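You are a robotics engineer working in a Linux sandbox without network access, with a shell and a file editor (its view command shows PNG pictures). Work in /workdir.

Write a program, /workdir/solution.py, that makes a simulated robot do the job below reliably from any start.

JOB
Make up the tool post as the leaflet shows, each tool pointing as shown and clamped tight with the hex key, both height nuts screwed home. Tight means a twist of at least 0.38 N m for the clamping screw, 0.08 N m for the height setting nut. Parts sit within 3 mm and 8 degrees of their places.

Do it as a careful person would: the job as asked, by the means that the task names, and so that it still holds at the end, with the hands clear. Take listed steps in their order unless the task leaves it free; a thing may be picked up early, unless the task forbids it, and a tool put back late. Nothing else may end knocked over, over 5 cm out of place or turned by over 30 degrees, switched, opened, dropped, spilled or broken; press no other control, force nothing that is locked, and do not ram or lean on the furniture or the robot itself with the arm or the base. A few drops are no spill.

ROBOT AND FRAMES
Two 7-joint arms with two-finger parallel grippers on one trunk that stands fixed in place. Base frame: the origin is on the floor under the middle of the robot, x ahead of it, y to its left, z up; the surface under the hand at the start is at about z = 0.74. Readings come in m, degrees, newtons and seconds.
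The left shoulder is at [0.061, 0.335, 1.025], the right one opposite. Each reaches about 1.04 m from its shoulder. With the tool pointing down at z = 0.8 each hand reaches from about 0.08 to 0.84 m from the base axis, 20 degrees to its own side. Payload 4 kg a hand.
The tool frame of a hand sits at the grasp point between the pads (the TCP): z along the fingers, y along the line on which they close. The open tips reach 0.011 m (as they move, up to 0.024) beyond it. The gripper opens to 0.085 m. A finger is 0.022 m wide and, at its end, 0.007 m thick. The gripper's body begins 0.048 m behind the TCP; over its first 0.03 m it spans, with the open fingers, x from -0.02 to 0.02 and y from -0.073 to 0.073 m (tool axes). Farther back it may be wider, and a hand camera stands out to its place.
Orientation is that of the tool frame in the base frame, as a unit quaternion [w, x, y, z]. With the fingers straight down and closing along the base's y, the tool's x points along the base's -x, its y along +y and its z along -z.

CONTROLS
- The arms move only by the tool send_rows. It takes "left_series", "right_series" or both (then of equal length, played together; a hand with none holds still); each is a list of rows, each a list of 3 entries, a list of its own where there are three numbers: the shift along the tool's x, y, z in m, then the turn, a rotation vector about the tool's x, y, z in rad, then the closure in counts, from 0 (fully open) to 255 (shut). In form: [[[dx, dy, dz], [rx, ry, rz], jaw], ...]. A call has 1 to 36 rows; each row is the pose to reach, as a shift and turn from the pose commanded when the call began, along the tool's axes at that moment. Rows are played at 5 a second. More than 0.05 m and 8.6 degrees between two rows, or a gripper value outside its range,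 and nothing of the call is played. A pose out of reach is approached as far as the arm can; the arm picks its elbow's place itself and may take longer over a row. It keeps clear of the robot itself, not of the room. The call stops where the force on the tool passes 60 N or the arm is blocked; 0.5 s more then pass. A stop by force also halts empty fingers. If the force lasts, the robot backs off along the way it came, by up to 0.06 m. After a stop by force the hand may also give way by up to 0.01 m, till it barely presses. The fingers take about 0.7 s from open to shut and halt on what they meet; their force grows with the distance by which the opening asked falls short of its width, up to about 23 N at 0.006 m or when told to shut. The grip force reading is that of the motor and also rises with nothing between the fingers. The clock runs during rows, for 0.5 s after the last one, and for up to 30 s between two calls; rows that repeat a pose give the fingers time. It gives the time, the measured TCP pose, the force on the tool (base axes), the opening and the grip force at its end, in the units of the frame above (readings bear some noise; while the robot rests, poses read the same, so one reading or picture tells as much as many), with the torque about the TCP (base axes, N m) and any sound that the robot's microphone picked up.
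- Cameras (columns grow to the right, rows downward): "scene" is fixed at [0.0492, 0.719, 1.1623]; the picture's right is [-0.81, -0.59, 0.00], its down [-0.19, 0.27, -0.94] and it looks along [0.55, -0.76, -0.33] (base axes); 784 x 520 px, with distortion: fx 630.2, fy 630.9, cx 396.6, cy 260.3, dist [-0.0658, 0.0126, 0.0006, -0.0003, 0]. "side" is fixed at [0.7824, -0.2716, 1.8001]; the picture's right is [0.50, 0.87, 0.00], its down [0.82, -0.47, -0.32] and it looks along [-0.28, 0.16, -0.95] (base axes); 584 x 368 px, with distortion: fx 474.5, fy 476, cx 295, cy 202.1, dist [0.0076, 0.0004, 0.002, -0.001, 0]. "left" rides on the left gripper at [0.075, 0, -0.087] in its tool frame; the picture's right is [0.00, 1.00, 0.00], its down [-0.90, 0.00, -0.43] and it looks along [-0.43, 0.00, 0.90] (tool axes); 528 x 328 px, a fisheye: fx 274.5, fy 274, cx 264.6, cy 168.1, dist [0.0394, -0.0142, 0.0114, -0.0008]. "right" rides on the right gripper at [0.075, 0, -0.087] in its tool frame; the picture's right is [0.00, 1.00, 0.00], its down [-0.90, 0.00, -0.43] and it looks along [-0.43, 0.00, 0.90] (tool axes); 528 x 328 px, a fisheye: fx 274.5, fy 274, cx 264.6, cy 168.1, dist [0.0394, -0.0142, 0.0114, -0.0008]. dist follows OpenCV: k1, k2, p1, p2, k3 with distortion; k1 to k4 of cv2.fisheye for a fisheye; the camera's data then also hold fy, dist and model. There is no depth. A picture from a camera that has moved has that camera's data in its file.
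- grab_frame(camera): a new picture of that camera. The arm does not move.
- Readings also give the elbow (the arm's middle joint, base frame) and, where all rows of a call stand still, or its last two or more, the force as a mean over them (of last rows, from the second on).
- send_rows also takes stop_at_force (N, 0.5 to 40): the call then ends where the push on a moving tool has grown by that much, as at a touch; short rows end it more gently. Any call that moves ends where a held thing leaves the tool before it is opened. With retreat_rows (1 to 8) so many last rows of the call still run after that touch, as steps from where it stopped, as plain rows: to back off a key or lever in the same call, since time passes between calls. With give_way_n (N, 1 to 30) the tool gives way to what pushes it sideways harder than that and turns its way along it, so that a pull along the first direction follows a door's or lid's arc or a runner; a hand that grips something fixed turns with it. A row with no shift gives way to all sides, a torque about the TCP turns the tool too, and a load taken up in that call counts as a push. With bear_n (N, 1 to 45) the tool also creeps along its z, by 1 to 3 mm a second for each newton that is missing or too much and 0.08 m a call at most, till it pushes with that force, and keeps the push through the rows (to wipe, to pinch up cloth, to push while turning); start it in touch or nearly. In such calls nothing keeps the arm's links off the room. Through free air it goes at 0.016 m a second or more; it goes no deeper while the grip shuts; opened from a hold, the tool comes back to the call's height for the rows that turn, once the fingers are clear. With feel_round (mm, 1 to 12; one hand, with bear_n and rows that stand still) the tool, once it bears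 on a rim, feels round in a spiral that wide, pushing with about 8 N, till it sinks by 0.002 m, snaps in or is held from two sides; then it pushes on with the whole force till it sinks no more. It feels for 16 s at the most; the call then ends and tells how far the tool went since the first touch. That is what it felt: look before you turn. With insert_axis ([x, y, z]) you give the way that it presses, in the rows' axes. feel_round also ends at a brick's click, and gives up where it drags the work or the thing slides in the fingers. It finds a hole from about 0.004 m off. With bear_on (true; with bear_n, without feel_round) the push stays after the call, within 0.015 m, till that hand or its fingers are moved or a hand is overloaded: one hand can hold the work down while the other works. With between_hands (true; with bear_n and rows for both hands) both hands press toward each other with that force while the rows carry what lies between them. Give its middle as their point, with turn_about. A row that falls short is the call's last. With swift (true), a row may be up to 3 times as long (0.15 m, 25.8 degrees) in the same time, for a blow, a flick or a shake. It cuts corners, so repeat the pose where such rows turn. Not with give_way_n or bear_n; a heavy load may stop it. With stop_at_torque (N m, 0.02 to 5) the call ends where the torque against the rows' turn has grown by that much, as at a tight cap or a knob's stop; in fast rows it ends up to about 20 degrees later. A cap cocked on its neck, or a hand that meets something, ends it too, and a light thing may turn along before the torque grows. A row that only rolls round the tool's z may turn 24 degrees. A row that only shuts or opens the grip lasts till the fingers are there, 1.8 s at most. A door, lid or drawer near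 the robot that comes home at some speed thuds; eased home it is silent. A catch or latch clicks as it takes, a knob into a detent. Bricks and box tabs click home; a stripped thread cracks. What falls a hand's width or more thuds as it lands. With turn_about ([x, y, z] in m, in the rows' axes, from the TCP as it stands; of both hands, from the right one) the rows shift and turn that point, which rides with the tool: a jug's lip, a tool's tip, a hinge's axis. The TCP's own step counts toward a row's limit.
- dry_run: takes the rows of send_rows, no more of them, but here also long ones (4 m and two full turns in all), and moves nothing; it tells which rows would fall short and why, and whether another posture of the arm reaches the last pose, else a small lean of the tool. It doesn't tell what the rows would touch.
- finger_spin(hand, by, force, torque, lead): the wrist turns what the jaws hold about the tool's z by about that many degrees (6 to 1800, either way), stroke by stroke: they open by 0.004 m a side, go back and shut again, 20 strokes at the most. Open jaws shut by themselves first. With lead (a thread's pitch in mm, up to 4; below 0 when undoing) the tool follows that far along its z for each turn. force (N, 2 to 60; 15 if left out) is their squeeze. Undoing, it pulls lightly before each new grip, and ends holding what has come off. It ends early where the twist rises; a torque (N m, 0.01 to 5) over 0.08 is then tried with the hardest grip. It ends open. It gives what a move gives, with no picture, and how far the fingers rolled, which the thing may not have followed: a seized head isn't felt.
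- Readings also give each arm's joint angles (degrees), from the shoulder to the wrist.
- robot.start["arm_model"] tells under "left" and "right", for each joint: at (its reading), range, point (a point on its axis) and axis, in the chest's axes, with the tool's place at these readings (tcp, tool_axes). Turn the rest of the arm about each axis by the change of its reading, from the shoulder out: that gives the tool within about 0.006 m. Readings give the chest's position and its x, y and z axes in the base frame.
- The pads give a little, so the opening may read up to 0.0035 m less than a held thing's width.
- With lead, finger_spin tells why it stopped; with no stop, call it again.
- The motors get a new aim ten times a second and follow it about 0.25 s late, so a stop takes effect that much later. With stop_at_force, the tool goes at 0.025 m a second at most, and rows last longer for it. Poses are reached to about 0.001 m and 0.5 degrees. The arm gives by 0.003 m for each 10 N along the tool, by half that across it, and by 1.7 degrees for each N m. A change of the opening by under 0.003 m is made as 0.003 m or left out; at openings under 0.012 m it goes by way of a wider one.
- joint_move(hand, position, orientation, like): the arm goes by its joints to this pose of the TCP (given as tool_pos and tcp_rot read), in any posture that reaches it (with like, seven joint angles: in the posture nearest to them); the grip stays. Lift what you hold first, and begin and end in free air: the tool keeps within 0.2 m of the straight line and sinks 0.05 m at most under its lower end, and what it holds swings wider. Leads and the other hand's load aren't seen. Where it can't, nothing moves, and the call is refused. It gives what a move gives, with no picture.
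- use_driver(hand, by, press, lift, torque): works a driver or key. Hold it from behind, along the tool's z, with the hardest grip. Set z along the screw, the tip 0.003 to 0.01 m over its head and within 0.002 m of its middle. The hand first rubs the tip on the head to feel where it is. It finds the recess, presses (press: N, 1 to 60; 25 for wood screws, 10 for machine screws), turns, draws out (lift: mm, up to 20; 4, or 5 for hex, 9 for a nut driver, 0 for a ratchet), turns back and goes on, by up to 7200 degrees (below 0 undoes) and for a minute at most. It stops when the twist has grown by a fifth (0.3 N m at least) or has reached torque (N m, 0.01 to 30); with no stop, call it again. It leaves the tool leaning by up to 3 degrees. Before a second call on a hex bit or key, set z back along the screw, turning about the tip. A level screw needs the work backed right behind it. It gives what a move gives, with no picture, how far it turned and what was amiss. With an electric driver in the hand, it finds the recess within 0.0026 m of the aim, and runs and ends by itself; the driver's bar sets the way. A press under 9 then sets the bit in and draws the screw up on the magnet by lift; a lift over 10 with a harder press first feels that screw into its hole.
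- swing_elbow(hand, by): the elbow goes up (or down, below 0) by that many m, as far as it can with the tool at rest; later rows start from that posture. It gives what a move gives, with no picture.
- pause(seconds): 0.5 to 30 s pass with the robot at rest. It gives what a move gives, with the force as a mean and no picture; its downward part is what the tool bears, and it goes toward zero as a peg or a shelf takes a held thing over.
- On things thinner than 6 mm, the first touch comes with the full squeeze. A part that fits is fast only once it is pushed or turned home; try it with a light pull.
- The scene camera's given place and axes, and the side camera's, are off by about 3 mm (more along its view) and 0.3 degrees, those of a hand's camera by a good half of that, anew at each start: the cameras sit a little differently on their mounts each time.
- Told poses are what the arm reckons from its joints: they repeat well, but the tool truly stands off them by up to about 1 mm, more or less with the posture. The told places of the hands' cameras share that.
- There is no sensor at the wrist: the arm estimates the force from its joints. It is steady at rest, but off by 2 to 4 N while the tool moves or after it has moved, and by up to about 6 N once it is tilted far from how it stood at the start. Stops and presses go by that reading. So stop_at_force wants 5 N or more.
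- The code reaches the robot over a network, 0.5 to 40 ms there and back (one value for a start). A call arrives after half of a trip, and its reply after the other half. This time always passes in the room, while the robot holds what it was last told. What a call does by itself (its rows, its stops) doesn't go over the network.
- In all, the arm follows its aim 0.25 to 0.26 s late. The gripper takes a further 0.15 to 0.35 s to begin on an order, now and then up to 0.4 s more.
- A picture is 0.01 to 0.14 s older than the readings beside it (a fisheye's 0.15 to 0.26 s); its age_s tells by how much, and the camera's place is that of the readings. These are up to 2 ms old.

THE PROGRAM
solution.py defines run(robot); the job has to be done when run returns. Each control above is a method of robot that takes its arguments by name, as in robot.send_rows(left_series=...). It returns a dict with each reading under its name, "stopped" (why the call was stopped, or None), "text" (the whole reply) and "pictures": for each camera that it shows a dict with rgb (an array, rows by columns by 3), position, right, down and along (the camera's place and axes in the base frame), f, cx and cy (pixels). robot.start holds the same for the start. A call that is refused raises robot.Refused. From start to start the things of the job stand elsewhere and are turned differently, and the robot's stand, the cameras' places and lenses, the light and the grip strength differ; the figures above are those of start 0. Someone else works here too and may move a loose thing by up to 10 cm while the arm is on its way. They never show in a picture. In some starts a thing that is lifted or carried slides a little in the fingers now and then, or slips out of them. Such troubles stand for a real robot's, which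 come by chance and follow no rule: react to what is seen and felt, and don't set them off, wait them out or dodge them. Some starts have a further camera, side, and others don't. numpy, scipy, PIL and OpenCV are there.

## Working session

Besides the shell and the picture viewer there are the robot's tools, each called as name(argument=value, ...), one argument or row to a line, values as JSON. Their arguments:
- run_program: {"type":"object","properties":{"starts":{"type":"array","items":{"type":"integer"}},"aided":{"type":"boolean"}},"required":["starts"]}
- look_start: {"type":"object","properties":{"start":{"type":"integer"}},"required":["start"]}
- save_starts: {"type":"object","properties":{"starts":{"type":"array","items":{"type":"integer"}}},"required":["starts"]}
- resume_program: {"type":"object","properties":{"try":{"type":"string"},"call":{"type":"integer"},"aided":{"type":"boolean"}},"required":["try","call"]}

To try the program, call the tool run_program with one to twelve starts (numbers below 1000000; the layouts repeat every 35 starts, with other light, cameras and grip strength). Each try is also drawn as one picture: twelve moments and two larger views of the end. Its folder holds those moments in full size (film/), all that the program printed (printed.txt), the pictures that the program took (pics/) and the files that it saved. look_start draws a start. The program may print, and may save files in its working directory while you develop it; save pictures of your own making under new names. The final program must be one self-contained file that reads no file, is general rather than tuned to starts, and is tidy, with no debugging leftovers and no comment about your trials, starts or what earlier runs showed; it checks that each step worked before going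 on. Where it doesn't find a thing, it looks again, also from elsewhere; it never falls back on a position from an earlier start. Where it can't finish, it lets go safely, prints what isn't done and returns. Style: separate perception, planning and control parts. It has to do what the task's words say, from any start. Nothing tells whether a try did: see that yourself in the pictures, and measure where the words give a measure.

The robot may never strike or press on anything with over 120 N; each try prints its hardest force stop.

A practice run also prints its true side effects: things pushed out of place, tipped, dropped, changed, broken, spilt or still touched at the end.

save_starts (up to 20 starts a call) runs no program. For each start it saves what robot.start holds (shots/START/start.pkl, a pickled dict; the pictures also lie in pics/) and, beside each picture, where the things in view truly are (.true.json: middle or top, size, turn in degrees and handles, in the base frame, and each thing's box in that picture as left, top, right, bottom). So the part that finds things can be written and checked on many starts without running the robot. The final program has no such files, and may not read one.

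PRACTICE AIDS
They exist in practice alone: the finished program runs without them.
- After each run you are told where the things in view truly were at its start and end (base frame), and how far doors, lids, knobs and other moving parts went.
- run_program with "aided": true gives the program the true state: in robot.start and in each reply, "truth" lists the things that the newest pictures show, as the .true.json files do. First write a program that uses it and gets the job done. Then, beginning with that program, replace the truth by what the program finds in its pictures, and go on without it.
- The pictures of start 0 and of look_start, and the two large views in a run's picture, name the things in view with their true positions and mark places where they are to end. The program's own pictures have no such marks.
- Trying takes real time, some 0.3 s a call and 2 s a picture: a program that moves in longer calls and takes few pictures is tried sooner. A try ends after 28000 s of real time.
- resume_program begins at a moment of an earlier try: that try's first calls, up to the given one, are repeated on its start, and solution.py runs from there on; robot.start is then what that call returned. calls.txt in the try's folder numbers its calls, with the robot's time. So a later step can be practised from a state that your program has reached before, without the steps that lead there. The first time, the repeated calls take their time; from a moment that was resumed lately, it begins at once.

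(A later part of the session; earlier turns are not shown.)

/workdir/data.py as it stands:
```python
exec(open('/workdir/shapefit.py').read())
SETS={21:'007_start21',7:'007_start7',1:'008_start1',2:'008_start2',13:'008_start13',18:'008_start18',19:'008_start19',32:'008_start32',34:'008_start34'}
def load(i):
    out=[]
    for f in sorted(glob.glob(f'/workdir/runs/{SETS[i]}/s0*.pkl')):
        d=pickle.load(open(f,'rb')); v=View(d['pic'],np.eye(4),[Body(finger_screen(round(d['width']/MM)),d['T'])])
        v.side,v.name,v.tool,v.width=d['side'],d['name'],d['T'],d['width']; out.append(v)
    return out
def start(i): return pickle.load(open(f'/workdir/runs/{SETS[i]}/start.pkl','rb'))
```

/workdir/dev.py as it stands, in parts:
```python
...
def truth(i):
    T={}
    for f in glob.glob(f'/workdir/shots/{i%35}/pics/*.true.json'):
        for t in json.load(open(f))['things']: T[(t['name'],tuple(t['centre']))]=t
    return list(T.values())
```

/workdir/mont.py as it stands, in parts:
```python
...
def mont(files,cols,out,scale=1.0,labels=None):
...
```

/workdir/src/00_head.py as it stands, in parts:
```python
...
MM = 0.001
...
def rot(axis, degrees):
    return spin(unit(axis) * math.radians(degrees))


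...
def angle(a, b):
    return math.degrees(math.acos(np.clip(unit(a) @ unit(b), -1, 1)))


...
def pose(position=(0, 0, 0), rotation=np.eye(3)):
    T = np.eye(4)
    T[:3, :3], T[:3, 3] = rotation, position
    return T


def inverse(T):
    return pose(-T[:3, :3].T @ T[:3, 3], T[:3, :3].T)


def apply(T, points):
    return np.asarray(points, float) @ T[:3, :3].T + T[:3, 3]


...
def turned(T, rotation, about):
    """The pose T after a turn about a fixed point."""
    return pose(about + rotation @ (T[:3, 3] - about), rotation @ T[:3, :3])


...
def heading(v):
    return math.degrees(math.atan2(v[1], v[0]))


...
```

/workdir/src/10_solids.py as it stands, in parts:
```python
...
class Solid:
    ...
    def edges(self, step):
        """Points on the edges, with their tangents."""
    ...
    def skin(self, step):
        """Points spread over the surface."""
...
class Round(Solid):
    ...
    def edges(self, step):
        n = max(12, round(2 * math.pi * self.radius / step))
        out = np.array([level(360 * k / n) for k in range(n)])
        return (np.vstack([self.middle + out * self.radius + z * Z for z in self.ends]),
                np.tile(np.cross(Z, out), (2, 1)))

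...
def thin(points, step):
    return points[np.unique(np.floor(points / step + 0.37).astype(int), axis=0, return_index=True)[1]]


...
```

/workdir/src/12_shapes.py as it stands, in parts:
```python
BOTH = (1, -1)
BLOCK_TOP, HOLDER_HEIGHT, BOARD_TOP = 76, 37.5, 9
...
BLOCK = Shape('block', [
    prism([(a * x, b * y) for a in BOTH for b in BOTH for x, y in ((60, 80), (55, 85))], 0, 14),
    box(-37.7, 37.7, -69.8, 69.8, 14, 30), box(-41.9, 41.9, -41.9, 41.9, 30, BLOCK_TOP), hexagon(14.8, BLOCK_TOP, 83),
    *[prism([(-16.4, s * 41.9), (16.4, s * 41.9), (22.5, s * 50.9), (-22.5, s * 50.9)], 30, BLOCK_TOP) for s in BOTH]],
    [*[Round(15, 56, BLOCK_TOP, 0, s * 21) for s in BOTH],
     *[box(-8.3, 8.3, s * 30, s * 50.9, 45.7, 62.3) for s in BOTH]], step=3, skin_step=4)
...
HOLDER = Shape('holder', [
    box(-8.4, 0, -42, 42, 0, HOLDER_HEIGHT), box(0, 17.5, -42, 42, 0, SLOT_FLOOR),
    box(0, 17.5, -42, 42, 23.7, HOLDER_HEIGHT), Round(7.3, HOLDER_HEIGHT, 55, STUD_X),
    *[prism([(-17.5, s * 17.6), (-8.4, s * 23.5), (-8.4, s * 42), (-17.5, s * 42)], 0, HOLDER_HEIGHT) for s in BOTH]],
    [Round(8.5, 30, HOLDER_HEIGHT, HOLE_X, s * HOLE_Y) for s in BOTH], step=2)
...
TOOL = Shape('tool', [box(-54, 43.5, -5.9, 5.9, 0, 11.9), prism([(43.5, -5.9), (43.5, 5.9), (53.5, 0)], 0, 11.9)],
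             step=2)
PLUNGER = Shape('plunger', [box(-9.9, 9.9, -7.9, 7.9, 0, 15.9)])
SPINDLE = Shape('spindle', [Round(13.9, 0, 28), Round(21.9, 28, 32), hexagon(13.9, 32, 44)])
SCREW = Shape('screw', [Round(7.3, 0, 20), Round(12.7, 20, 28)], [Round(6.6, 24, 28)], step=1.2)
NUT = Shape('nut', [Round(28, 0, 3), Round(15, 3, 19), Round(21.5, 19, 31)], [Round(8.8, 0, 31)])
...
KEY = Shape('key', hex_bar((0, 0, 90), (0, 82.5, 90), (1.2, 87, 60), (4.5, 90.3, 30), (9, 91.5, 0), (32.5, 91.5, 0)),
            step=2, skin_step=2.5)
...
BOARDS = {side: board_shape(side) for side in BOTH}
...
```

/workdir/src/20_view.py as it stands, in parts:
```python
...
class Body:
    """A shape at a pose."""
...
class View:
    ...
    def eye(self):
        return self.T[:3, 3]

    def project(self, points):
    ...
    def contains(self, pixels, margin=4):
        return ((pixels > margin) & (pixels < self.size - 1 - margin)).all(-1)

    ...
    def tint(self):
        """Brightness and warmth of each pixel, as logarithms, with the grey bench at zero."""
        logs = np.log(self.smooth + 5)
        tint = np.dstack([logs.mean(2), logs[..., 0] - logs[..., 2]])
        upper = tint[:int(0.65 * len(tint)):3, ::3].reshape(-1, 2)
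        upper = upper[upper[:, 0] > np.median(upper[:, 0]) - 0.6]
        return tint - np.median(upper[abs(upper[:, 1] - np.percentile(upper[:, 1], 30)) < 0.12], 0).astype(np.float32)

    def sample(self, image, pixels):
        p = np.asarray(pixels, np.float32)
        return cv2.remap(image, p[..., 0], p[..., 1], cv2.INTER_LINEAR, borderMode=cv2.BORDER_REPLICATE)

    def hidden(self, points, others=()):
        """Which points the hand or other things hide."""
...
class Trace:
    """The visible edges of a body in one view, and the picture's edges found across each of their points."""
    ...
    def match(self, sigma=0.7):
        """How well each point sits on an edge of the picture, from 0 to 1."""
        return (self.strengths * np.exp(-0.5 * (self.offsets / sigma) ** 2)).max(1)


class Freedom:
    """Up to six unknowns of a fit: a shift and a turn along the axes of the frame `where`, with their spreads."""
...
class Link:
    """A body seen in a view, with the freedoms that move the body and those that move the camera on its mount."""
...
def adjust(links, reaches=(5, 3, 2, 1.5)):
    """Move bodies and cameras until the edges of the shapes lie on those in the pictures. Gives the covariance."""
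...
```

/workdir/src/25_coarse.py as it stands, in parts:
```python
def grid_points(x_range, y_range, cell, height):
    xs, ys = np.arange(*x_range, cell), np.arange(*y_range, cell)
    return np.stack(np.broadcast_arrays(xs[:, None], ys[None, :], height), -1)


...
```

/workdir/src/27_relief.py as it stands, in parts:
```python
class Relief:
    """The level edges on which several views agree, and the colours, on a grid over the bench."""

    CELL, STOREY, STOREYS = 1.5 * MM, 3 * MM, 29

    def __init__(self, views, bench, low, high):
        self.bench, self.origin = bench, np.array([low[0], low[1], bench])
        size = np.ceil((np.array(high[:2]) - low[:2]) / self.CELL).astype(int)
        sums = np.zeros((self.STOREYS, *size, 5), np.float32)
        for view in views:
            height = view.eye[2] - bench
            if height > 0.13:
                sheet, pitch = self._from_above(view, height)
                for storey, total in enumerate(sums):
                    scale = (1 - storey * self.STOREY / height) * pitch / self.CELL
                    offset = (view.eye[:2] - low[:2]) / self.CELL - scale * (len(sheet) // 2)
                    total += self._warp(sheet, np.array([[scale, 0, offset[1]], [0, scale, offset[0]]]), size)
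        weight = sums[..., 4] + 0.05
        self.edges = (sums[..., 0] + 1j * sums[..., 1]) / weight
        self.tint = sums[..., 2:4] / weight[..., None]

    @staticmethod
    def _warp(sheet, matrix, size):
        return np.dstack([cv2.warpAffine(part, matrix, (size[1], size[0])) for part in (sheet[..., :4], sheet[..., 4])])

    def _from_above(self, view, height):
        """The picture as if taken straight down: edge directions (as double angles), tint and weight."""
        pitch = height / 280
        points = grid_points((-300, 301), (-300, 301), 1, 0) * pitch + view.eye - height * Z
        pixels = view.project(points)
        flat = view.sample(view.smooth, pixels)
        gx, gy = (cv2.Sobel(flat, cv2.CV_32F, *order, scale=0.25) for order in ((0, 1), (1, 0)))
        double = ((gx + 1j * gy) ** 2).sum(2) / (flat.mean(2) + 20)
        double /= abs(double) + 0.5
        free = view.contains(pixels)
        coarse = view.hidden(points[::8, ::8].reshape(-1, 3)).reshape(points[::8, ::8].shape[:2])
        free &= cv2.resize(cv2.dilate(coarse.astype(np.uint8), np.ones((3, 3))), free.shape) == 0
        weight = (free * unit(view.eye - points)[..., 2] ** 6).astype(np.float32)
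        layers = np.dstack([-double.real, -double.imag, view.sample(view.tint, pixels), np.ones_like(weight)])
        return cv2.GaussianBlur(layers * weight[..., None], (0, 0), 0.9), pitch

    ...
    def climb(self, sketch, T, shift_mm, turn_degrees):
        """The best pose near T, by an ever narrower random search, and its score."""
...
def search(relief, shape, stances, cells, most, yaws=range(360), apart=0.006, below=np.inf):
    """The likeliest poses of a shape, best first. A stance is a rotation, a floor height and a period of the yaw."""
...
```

View /workdir/v/a.png

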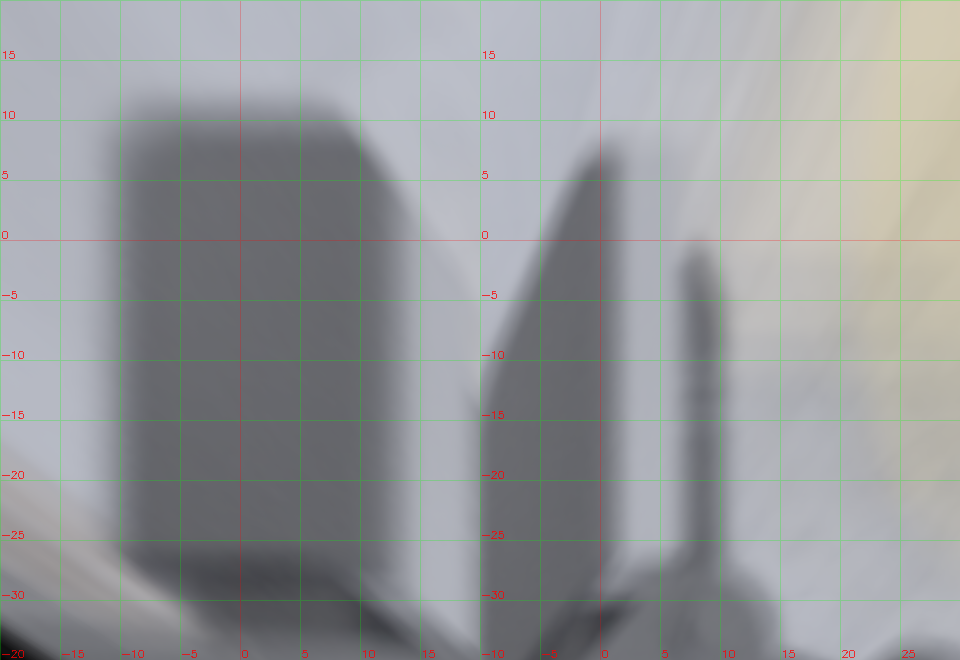

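```bash
cd /workdir && cat > src/30_parts.py <<'EOF'


DARK, COPPER, SILVER, WOOD = ((-2, 0.1), (-0.4, 0.3)), ((-1, 1), (0.45, 2)), ((-1, 1.5), (-0.15, 0.4)), ((-1, 2), (0.2, 2))
FLOORS = (0, BOARD_TOP * MM)


def stances(*lies, floors=FLOORS):
    """Ways to lie, each given as a roll about x, a pitch about y and the period of the yaw."""
    return [(rot(Y, pitch) @ rot(X, roll), floors, period) for roll, pitch, period in lies]


class Kind:
    """A sort of loose part: how many there are, how they look and lie, and the turns that leave them the same."""

    def __init__(self, shape, count, tints, lies, twins=(np.eye(3),), round_=False):
        self.shape, self.name, self.count, self.tints, self.stances = shape, shape.name, count, tints, lies
        self.twins = [turned(np.eye(4), rotation, shape.middle) for rotation in twins]
        self.round = round_


PLUNGERS = Kind(PLUNGER, 2, COPPER, stances((0, 0, 180), (0, 90, 90), (0, 30, 360), (30, 0, 360)),
                [rot(Z, a) @ rot(X, b) for a in (0, 180) for b in (0, 90, 180, 270)])
SPINDLES = Kind(SPINDLE, 2, SILVER, stances((0, 0, 60), (0, 20, 360), (0, 82, 360), (0, 105, 360), (0, 180, 1)),
                [rot(Z, 60 * k) for k in range(6)])
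HOLDERS = Kind(HOLDER, 2, DARK, stances((0, 0, 360), (0, 15, 360), (0, -15, 360), (10, 0, 360), (-10, 0, 360),
                                        (0, 90, 360), (0, -90, 360), (90, 0, 360)))
TOOLS = Kind(TOOL, 2, DARK, stances(*[(0, pitch, 360) for pitch in (0, -6, 6, -13, 13)], floors=(*FLOORS, 0.015)))
SCREWS = Kind(SCREW, 4, SILVER, stances((0, 0, 1), (0, 180, 1), *[(0, pitch, 360) for pitch in (55, 81, 108)]), round_=True)
NUTS = Kind(NUT, 2, SILVER, stances((0, 0, 1), (0, 180, 1), *[(0, pitch, 360) for pitch in (20, 75, 98)]), round_=True)
KEYS = Kind(KEY, 1, DARK, stances((90, 0, 360), (-90, 0, 360), floors=(*FLOORS, 0.016)))
KINDS = (HOLDERS, TOOLS, KEYS, NUTS, SPINDLES, PLUNGERS, SCREWS)


class Part(Body):
    def __init__(self, kind, T):
        super().__init__(kind.shape, T)
        self.kind, self.fitted, self.match, self.evidence = kind, False, 0.0, 0.0


def best_views(views, body, count, others=()):
    """The views that show most of a body."""
    points = apply(body.T, body.shape.middle + 0.5 * (body.shape.skin[::max(1, len(body.shape.skin) // 12)] - body.shape.middle))
    worth = []
    for view in views:
        seen = view.contains(view.project(points))
        seen[seen] = ~view.hidden(points[seen], others)
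        worth.append(seen.mean() / np.linalg.norm(view.eye - body.middle) ** 2)
    return [views[k] for k in np.argsort(worth)[::-1][:count] if worth[k] > 0.3 * max(worth)]


def refit(body, views, shift_mm, turn_degrees, others=(), reaches=(4, 2.5, 1.5), slack=0.3):
    """Fit a body to the views; gives the covariance. The cameras may give way by `slack` millimetres meanwhile."""
    moves = Freedom(pose(body.middle), shift_mm, turn_degrees)
    links = [Link(body, view, [moves], [Freedom(None, slack, slack / 10)], others) for view in views]
    spread = adjust(links, reaches)[:6, :6] if links else np.eye(6)
    body.match, body.evidence = agreement(body, views, others)
    for link in links:
        link.view.T = link.view_start
    return spread


def agreement(body, views, others=()):
    """The share of a body's edges that the pictures show, and their length in millimetres beyond chance."""
    traces = [Trace(body, view, 2, others) for view in views]
    total = sum(t.length.sum() for t in traces)
    if total < 20:
        return 0.0, 0.0
    share = sum(t.match() @ t.length for t in traces) / total
    return share, (share - 0.3) * np.mean([len(t.points) for t in traces]) * body.shape.step / MM


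def tint_of(body, views, others=()):
    """The tint of a body's surface in each view that shows it."""
    tints = []
    for view in views:
        points = apply(body.T, body.shape.skin)
        points = points[view.contains(view.project(points))]
        points = points[~view.hidden(points, [body, *others])]
        if len(points) > 3:
            tints.append(np.median(view.sample(view.tint, view.project(points)[None])[0], 0))
    return np.array(tints).reshape(-1, 2)


def overlap(a, b):
    """How deep two bodies reach into each other."""
    if np.linalg.norm(a.middle - b.middle) > a.shape.radius + b.shape.radius:
        return 0.0
    points = apply(inverse(b.T), apply(a.T, a.shape.skin))
    depth = -b.shape.depth(points)
    for hole in b.shape.holes:
        depth = np.minimum(depth, hole.depth(points))
    return depth.max()


def find_parts(kind, relief, views, known, most):
    """Likely parts of a kind, fitted to the views."""
    height = kind.shape.corners[:, 2].max() * 0.6 + 0.004 if kind in (HOLDERS, PLUNGERS, TOOLS) else 0.022
    cells = relief.cells(height, kind.tints, 0.06)
    for body in known:
        cells = cells[body.depth(cells + 0.021 * Z) > 0.002]
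    if kind in (HOLDERS, TOOLS, KEYS):
        cells = thin(cells, 2 * relief.CELL)
    parts = []
    for score, T, sketch in search(relief, kind.shape, kind.stances, cells, most):
        T, score = relief.climb(sketch, T, (1.5, 1.5, 2), (4, 4, 3))
        parts.append((score, Part(kind, T)))
    return sorted(parts, key=lambda p: -p[0])
EOF
cat > t9.py <<'EOF'
exec(open('data.py').read())
res=pickle.load(open('mounts.pkl','rb'))
NAME={'plunger':'locking plunger','spindle':'cam spindle','holder':'spare tool holder','tool':'spare turning tool','screw':'clamping screw','nut':'height setting nut','key':'large hex key'}
for i in map(int,sys.argv[1:]):
    vs=load(i)
    for v in vs: v.T=v.told@res[i,v.side][0]
    vs=[v for v in vs if v.name=='survey']
    block=Body(BLOCK,res[i,'left'][1]); b=block.T[:3,3]
    t0=time.time()
    R=Relief(vs,0.74,b-[.30,.55,0],b+[.27,.55,0]); print('relief',time.time()-t0)
    known=[block]
    for s in BOTH:
        t0=time.time()
        c=b+[-.05,s*.245,0]+grid_points((-.05,.05),(-.05,.05),.003,0).reshape(-1,3)
        sc,T,sk=search(R,BOARDS[s],[(np.eye(3),[0],None)],c,1,range(-20,21))[0]
        B=Body(BOARDS[s],T); refit(B,best_views(vs,B,5),[3,3,.3],[0,0,2]); known.append(B); print('board',round(sc,2),round(B.match,2),B.T[:3,3]-b,heading(B.T[:3,0]),time.time()-t0)
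    ims=[np.clip(abs(R.edges[k])*400,0,255).astype(np.uint8)[::-1,::-1] for k in (4,7,12)]
    for kind in KINDS:
        t0=time.time()
        P=find_parts(kind,R,vs,known,6); t1=time.time()-t0
        print(kind.name,round(t1,1),[ (t['centre'],t['tilt']) for t in truth(i) if t['name']==NAME[kind.name]])
        seen=[]
        for sc,p in P[:14]:
            if any(np.linalg.norm(p.middle-q)<.004 for q in seen): continue
            seen.append(p.middle)
            if len(seen)>kind.count+2: break
            use=best_views(vs,p,5,known); refit(p,use,2,5,known)
            print('   ',round(sc,2),round(p.match,2),round(p.evidence),np.round(p.middle,3),round(angle(p.T[:3,2],Z)),np.round(np.median(tint_of(p,use,known),0),2))
    mont([cv2.cvtColor(np.ascontiguousarray(x),cv2.COLOR_GRAY2BGR) for x in ims[:2]],1,'v/a.png',1.5)
EOF
python3 t9.py 19
```

```text
relief 10.01866602897644
board 0.62 0.79 [-0.0496  0.2452 -0.    ] 0.05365772097784381 0.18451881408691406
board 0.58 0.74 [-0.0457 -0.2366  0.0008] -1.847323290960426 0.18077301979064941
holder 42.2 [([0.809, -0.058, 0.775], 11), ([0.566, 0.184, 0.768], 0)]
    0.54 0.71 265 [0.567 0.184 0.768] 0 [-0.68 -0.11]
    0.5 0.64 245 [ 0.81  -0.059  0.774] 11 [-0.59 -0.02]
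    0.48 0.48 102 [0.566 0.072 0.752] 97 [-0.08  0.37]
    0.47 0.43 86 [0.527 0.118 0.776] 21 [-0.09  0.  ]
tool 40.3 [([0.571, -0.201, 0.753], 7), ([0.577, 0.304, 0.746], 0)]
    0.68 0.8 158 [ 0.571 -0.202  0.754] 8 [-0.72  0.05]
    0.67 0.64 115 [0.495 0.406 0.748] 22 [-0.29  0.16]
    0.67 0.65 80 [0.495 0.401 0.748] 20 [-0.56  0.31]
    0.66 0.62 118 [0.497 0.145 0.76 ] 24 [-0.7   0.21]
key 10.3 [([0.58, 0.08, 0.759], 0)]
    0.63 0.47 89 [0.898 0.006 0.763] 86 [0.27 0.08]
    0.61 0.39 49 [0.9   0.007 0.757] 81 [0.31 0.09]
    0.6 0.38 31 [ 0.579 -0.149  0.75 ] 88 [-0.35  0.02]
nut 29.7 [([0.548, -0.125, 0.755], 0), ([0.777, 0.245, 0.764], 0)]
    0.71 0.54 56 [ 0.545 -0.128  0.757] 16 [-0.01  0.02]
    0.62 0.74 127 [0.778 0.245 0.765] 1 [0.08 0.05]
    0.6 0.75 119 [ 0.549 -0.126  0.757] 1 [-0.05  0.03]
    0.51 0.34 10 [0.559 0.097 0.748] 96 [0.01 0.36]
spindle 26.8 [([0.65, -0.055, 0.762], 0), ([0.734, 0.304, 0.771], 0)]
    0.62 0.68 94 [ 0.651 -0.056  0.763] 0 [0.08 0.03]
    0.62 0.42 26 [ 0.546 -0.128  0.763] 24 [0.21 0.03]
    0.57 0.65 87 [0.735 0.305 0.772] 0 [-0.02  0.24]
    0.57 0.38 20 [0.775 0.244 0.77 ] 17 [0.17 0.04]
plunger 0.8 [([0.539, -0.022, 0.748], 0), ([0.751, 0.199, 0.748], 0)]
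    0.71 0.77 69 [ 0.54  -0.022  0.748] 1 [-0.39  0.7 ]
    0.69 0.77 72 [0.752 0.199 0.748] 1 [-0.48  0.61]
    0.6 0.77 69 [ 0.54  -0.022  0.748] 1 [-0.46  0.65]
    0.54 0.57 39 [0.751 0.199 0.747] 83 [-0.56  0.71]
screw 22.2 [([0.684, -0.16, 0.765], 0), ([0.694, -0.244, 0.751], 110), ([0.68, 0.33, 0.765], 0), ([0.716, 0.388, 0.754], 80)]
    0.65 0.29 -1 [ 0.546 -0.128  0.755] 7 [0.3  0.04]
    0.56 0.33 3 [0.774 0.244 0.769] 8 [0.22 0.02]
    0.55 0.27 -3 [0.539 0.174 0.763] 13 [-0.52 -0.11]
    0.51 0.27 -3 [ 0.538 -0.127  0.755] 169 [-0.09  0.02]
    0.47 0.26 -5 [0.842 0.514 0.745] 172 [-0.04  0.01]
    0.45 0.32 2 [ 0.549 -0.136  0.761] 49 [0.17 0.05]
```

View /workdir/v/a.png

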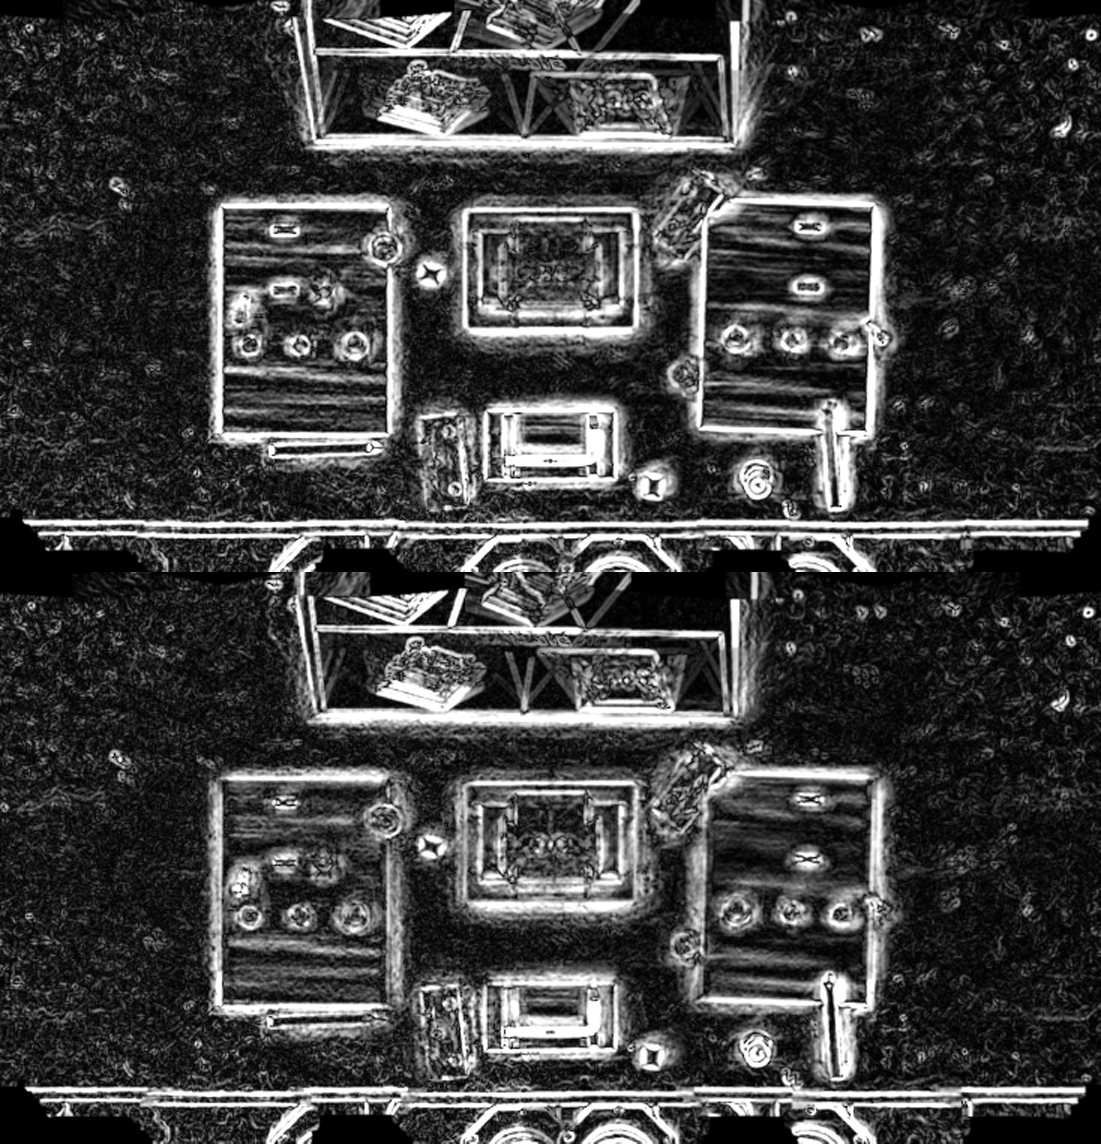

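```bash
cd /workdir && python3 - <<'EOF'
s=open('src/27_relief.py').read()
s=s.replace('''        double /= abs(double) + 0.5
''','''        peak = cv2.dilate(abs(double), np.ones((5, 5)))
        double *= abs(double) / (peak + 1e-6) / (peak + 1.0)
''')
s=s.replace('''                sheet, pitch = self._from_above(view, height)
                for storey, total in enumerate(sums):
                    scale = (1 - storey * self.STOREY / height) * pitch / self.CELL
                    offset = (view.eye[:2] - low[:2]) / self.CELL - scale * (len(sheet) // 2)
                    total += self._warp(sheet, np.array([[scale, 0, offset[1]], [0, scale, offset[0]]]), size)
''','''                sheet, pitch = self._from_above(view, height)
                for storey, total in enumerate(sums):
                    scale = (1 - storey * self.STOREY / height) * pitch / self.CELL
                    self._add(total, sheet, scale, (view.eye[:2] - low[:2]) / self.CELL - scale * self.SPAN)
''')
s=s.replace('''    @staticmethod
    def _warp(sheet, matrix, size):
        return np.dstack([cv2.warpAffine(part, matrix, (size[1], size[0])) for part in (sheet[..., :4], sheet[..., 4])])
''','''    def _add(self, total, sheet, scale, offset):
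        (x0, y0), (x1, y1) = (np.clip(np.round(offset + k * scale * self.SPAN), 0, total.shape[:2]).astype(int) for k in (0, 2))
        if x1 > x0 and y1 > y0:
            matrix = np.array([[scale, 0, offset[1] - y0], [0, scale, offset[0] - x0]])
            for part, channels in zip(sheet, (slice(0, 4), 4)):
                total[x0:x1, y0:y1, channels] += cv2.warpAffine(part, matrix, (y1 - y0, x1 - x0))
''')
s=s.replace("CELL, STOREY, STOREYS = 1.5 * MM, 3 * MM, 29","CELL, STOREY, STOREYS, SPAN = 1.25 * MM, 3 * MM, 29, 260")
s=s.replace("grid_points((-300, 301), (-300, 301), 1, 0)","grid_points(*[(-self.SPAN, self.SPAN + 1)] * 2, 1, 0)")
s=s.replace('''        layers = np.dstack([-double.real, -double.imag, view.sample(view.tint, pixels), np.ones_like(weight)])
        return cv2.GaussianBlur(layers * weight[..., None], (0, 0), 0.9), pitch''','''        layers = np.dstack([-double.real, -double.imag, view.sample(view.tint, pixels)]) * weight[..., None]
        return (cv2.GaussianBlur(layers, (0, 0), 0.8), weight), pitch''')
s=s.replace("hidden(points[::8, ::8].reshape(-1, 3)).reshape(points[::8, ::8].shape[:2])","hidden(points[5::10, 5::10].reshape(-1, 3)).reshape(points[5::10, 5::10].shape[:2])")
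open('src/27_relief.py','w').write(s)
EOF
cat > t10.py <<'EOF'
exec(open('data.py').read())
res=pickle.load(open('mounts.pkl','rb'))
ims=[]
for i in map(int,sys.argv[1:]):
    vs=load(i)
    for v in vs: v.T=v.told@res[i,v.side][0]
    vs=[v for v in vs if v.name=='survey']
    b=res[i,'left'][1][:3,3]
    t0=time.time()
    R=Relief(vs,0.74,b-[.30,.55,0],b+[.27,.55,0]); print('relief',time.time()-t0)
    E=abs(R.edges[3:14]).max(0); busy=cv2.blur(E,(13,13))
    g=lambda x: cv2.cvtColor(np.ascontiguousarray(np.clip(x,0,255).astype(np.uint8)[::-1,::-1]),cv2.COLOR_GRAY2BGR)
    t=R.tint[7]
    col=np.ascontiguousarray(np.clip(110*np.exp(t[...,:1]+t[...,1:]*[-.5,0,.5]),0,255).astype(np.uint8)[::-1,::-1])
    ims+=[g(abs(R.edges[7])*500),col]
    print(np.percentile(busy,[25,50,75,90]))
mont(ims,2,'v/a.png',1.0)
EOF
python3 t10.py 19 7
```

```text
relief 5.863337755203247
[0.0514 0.0818 0.1728 0.2714]
relief 5.44939112663269
[0.0418 0.0771 0.184  0.2702]
```

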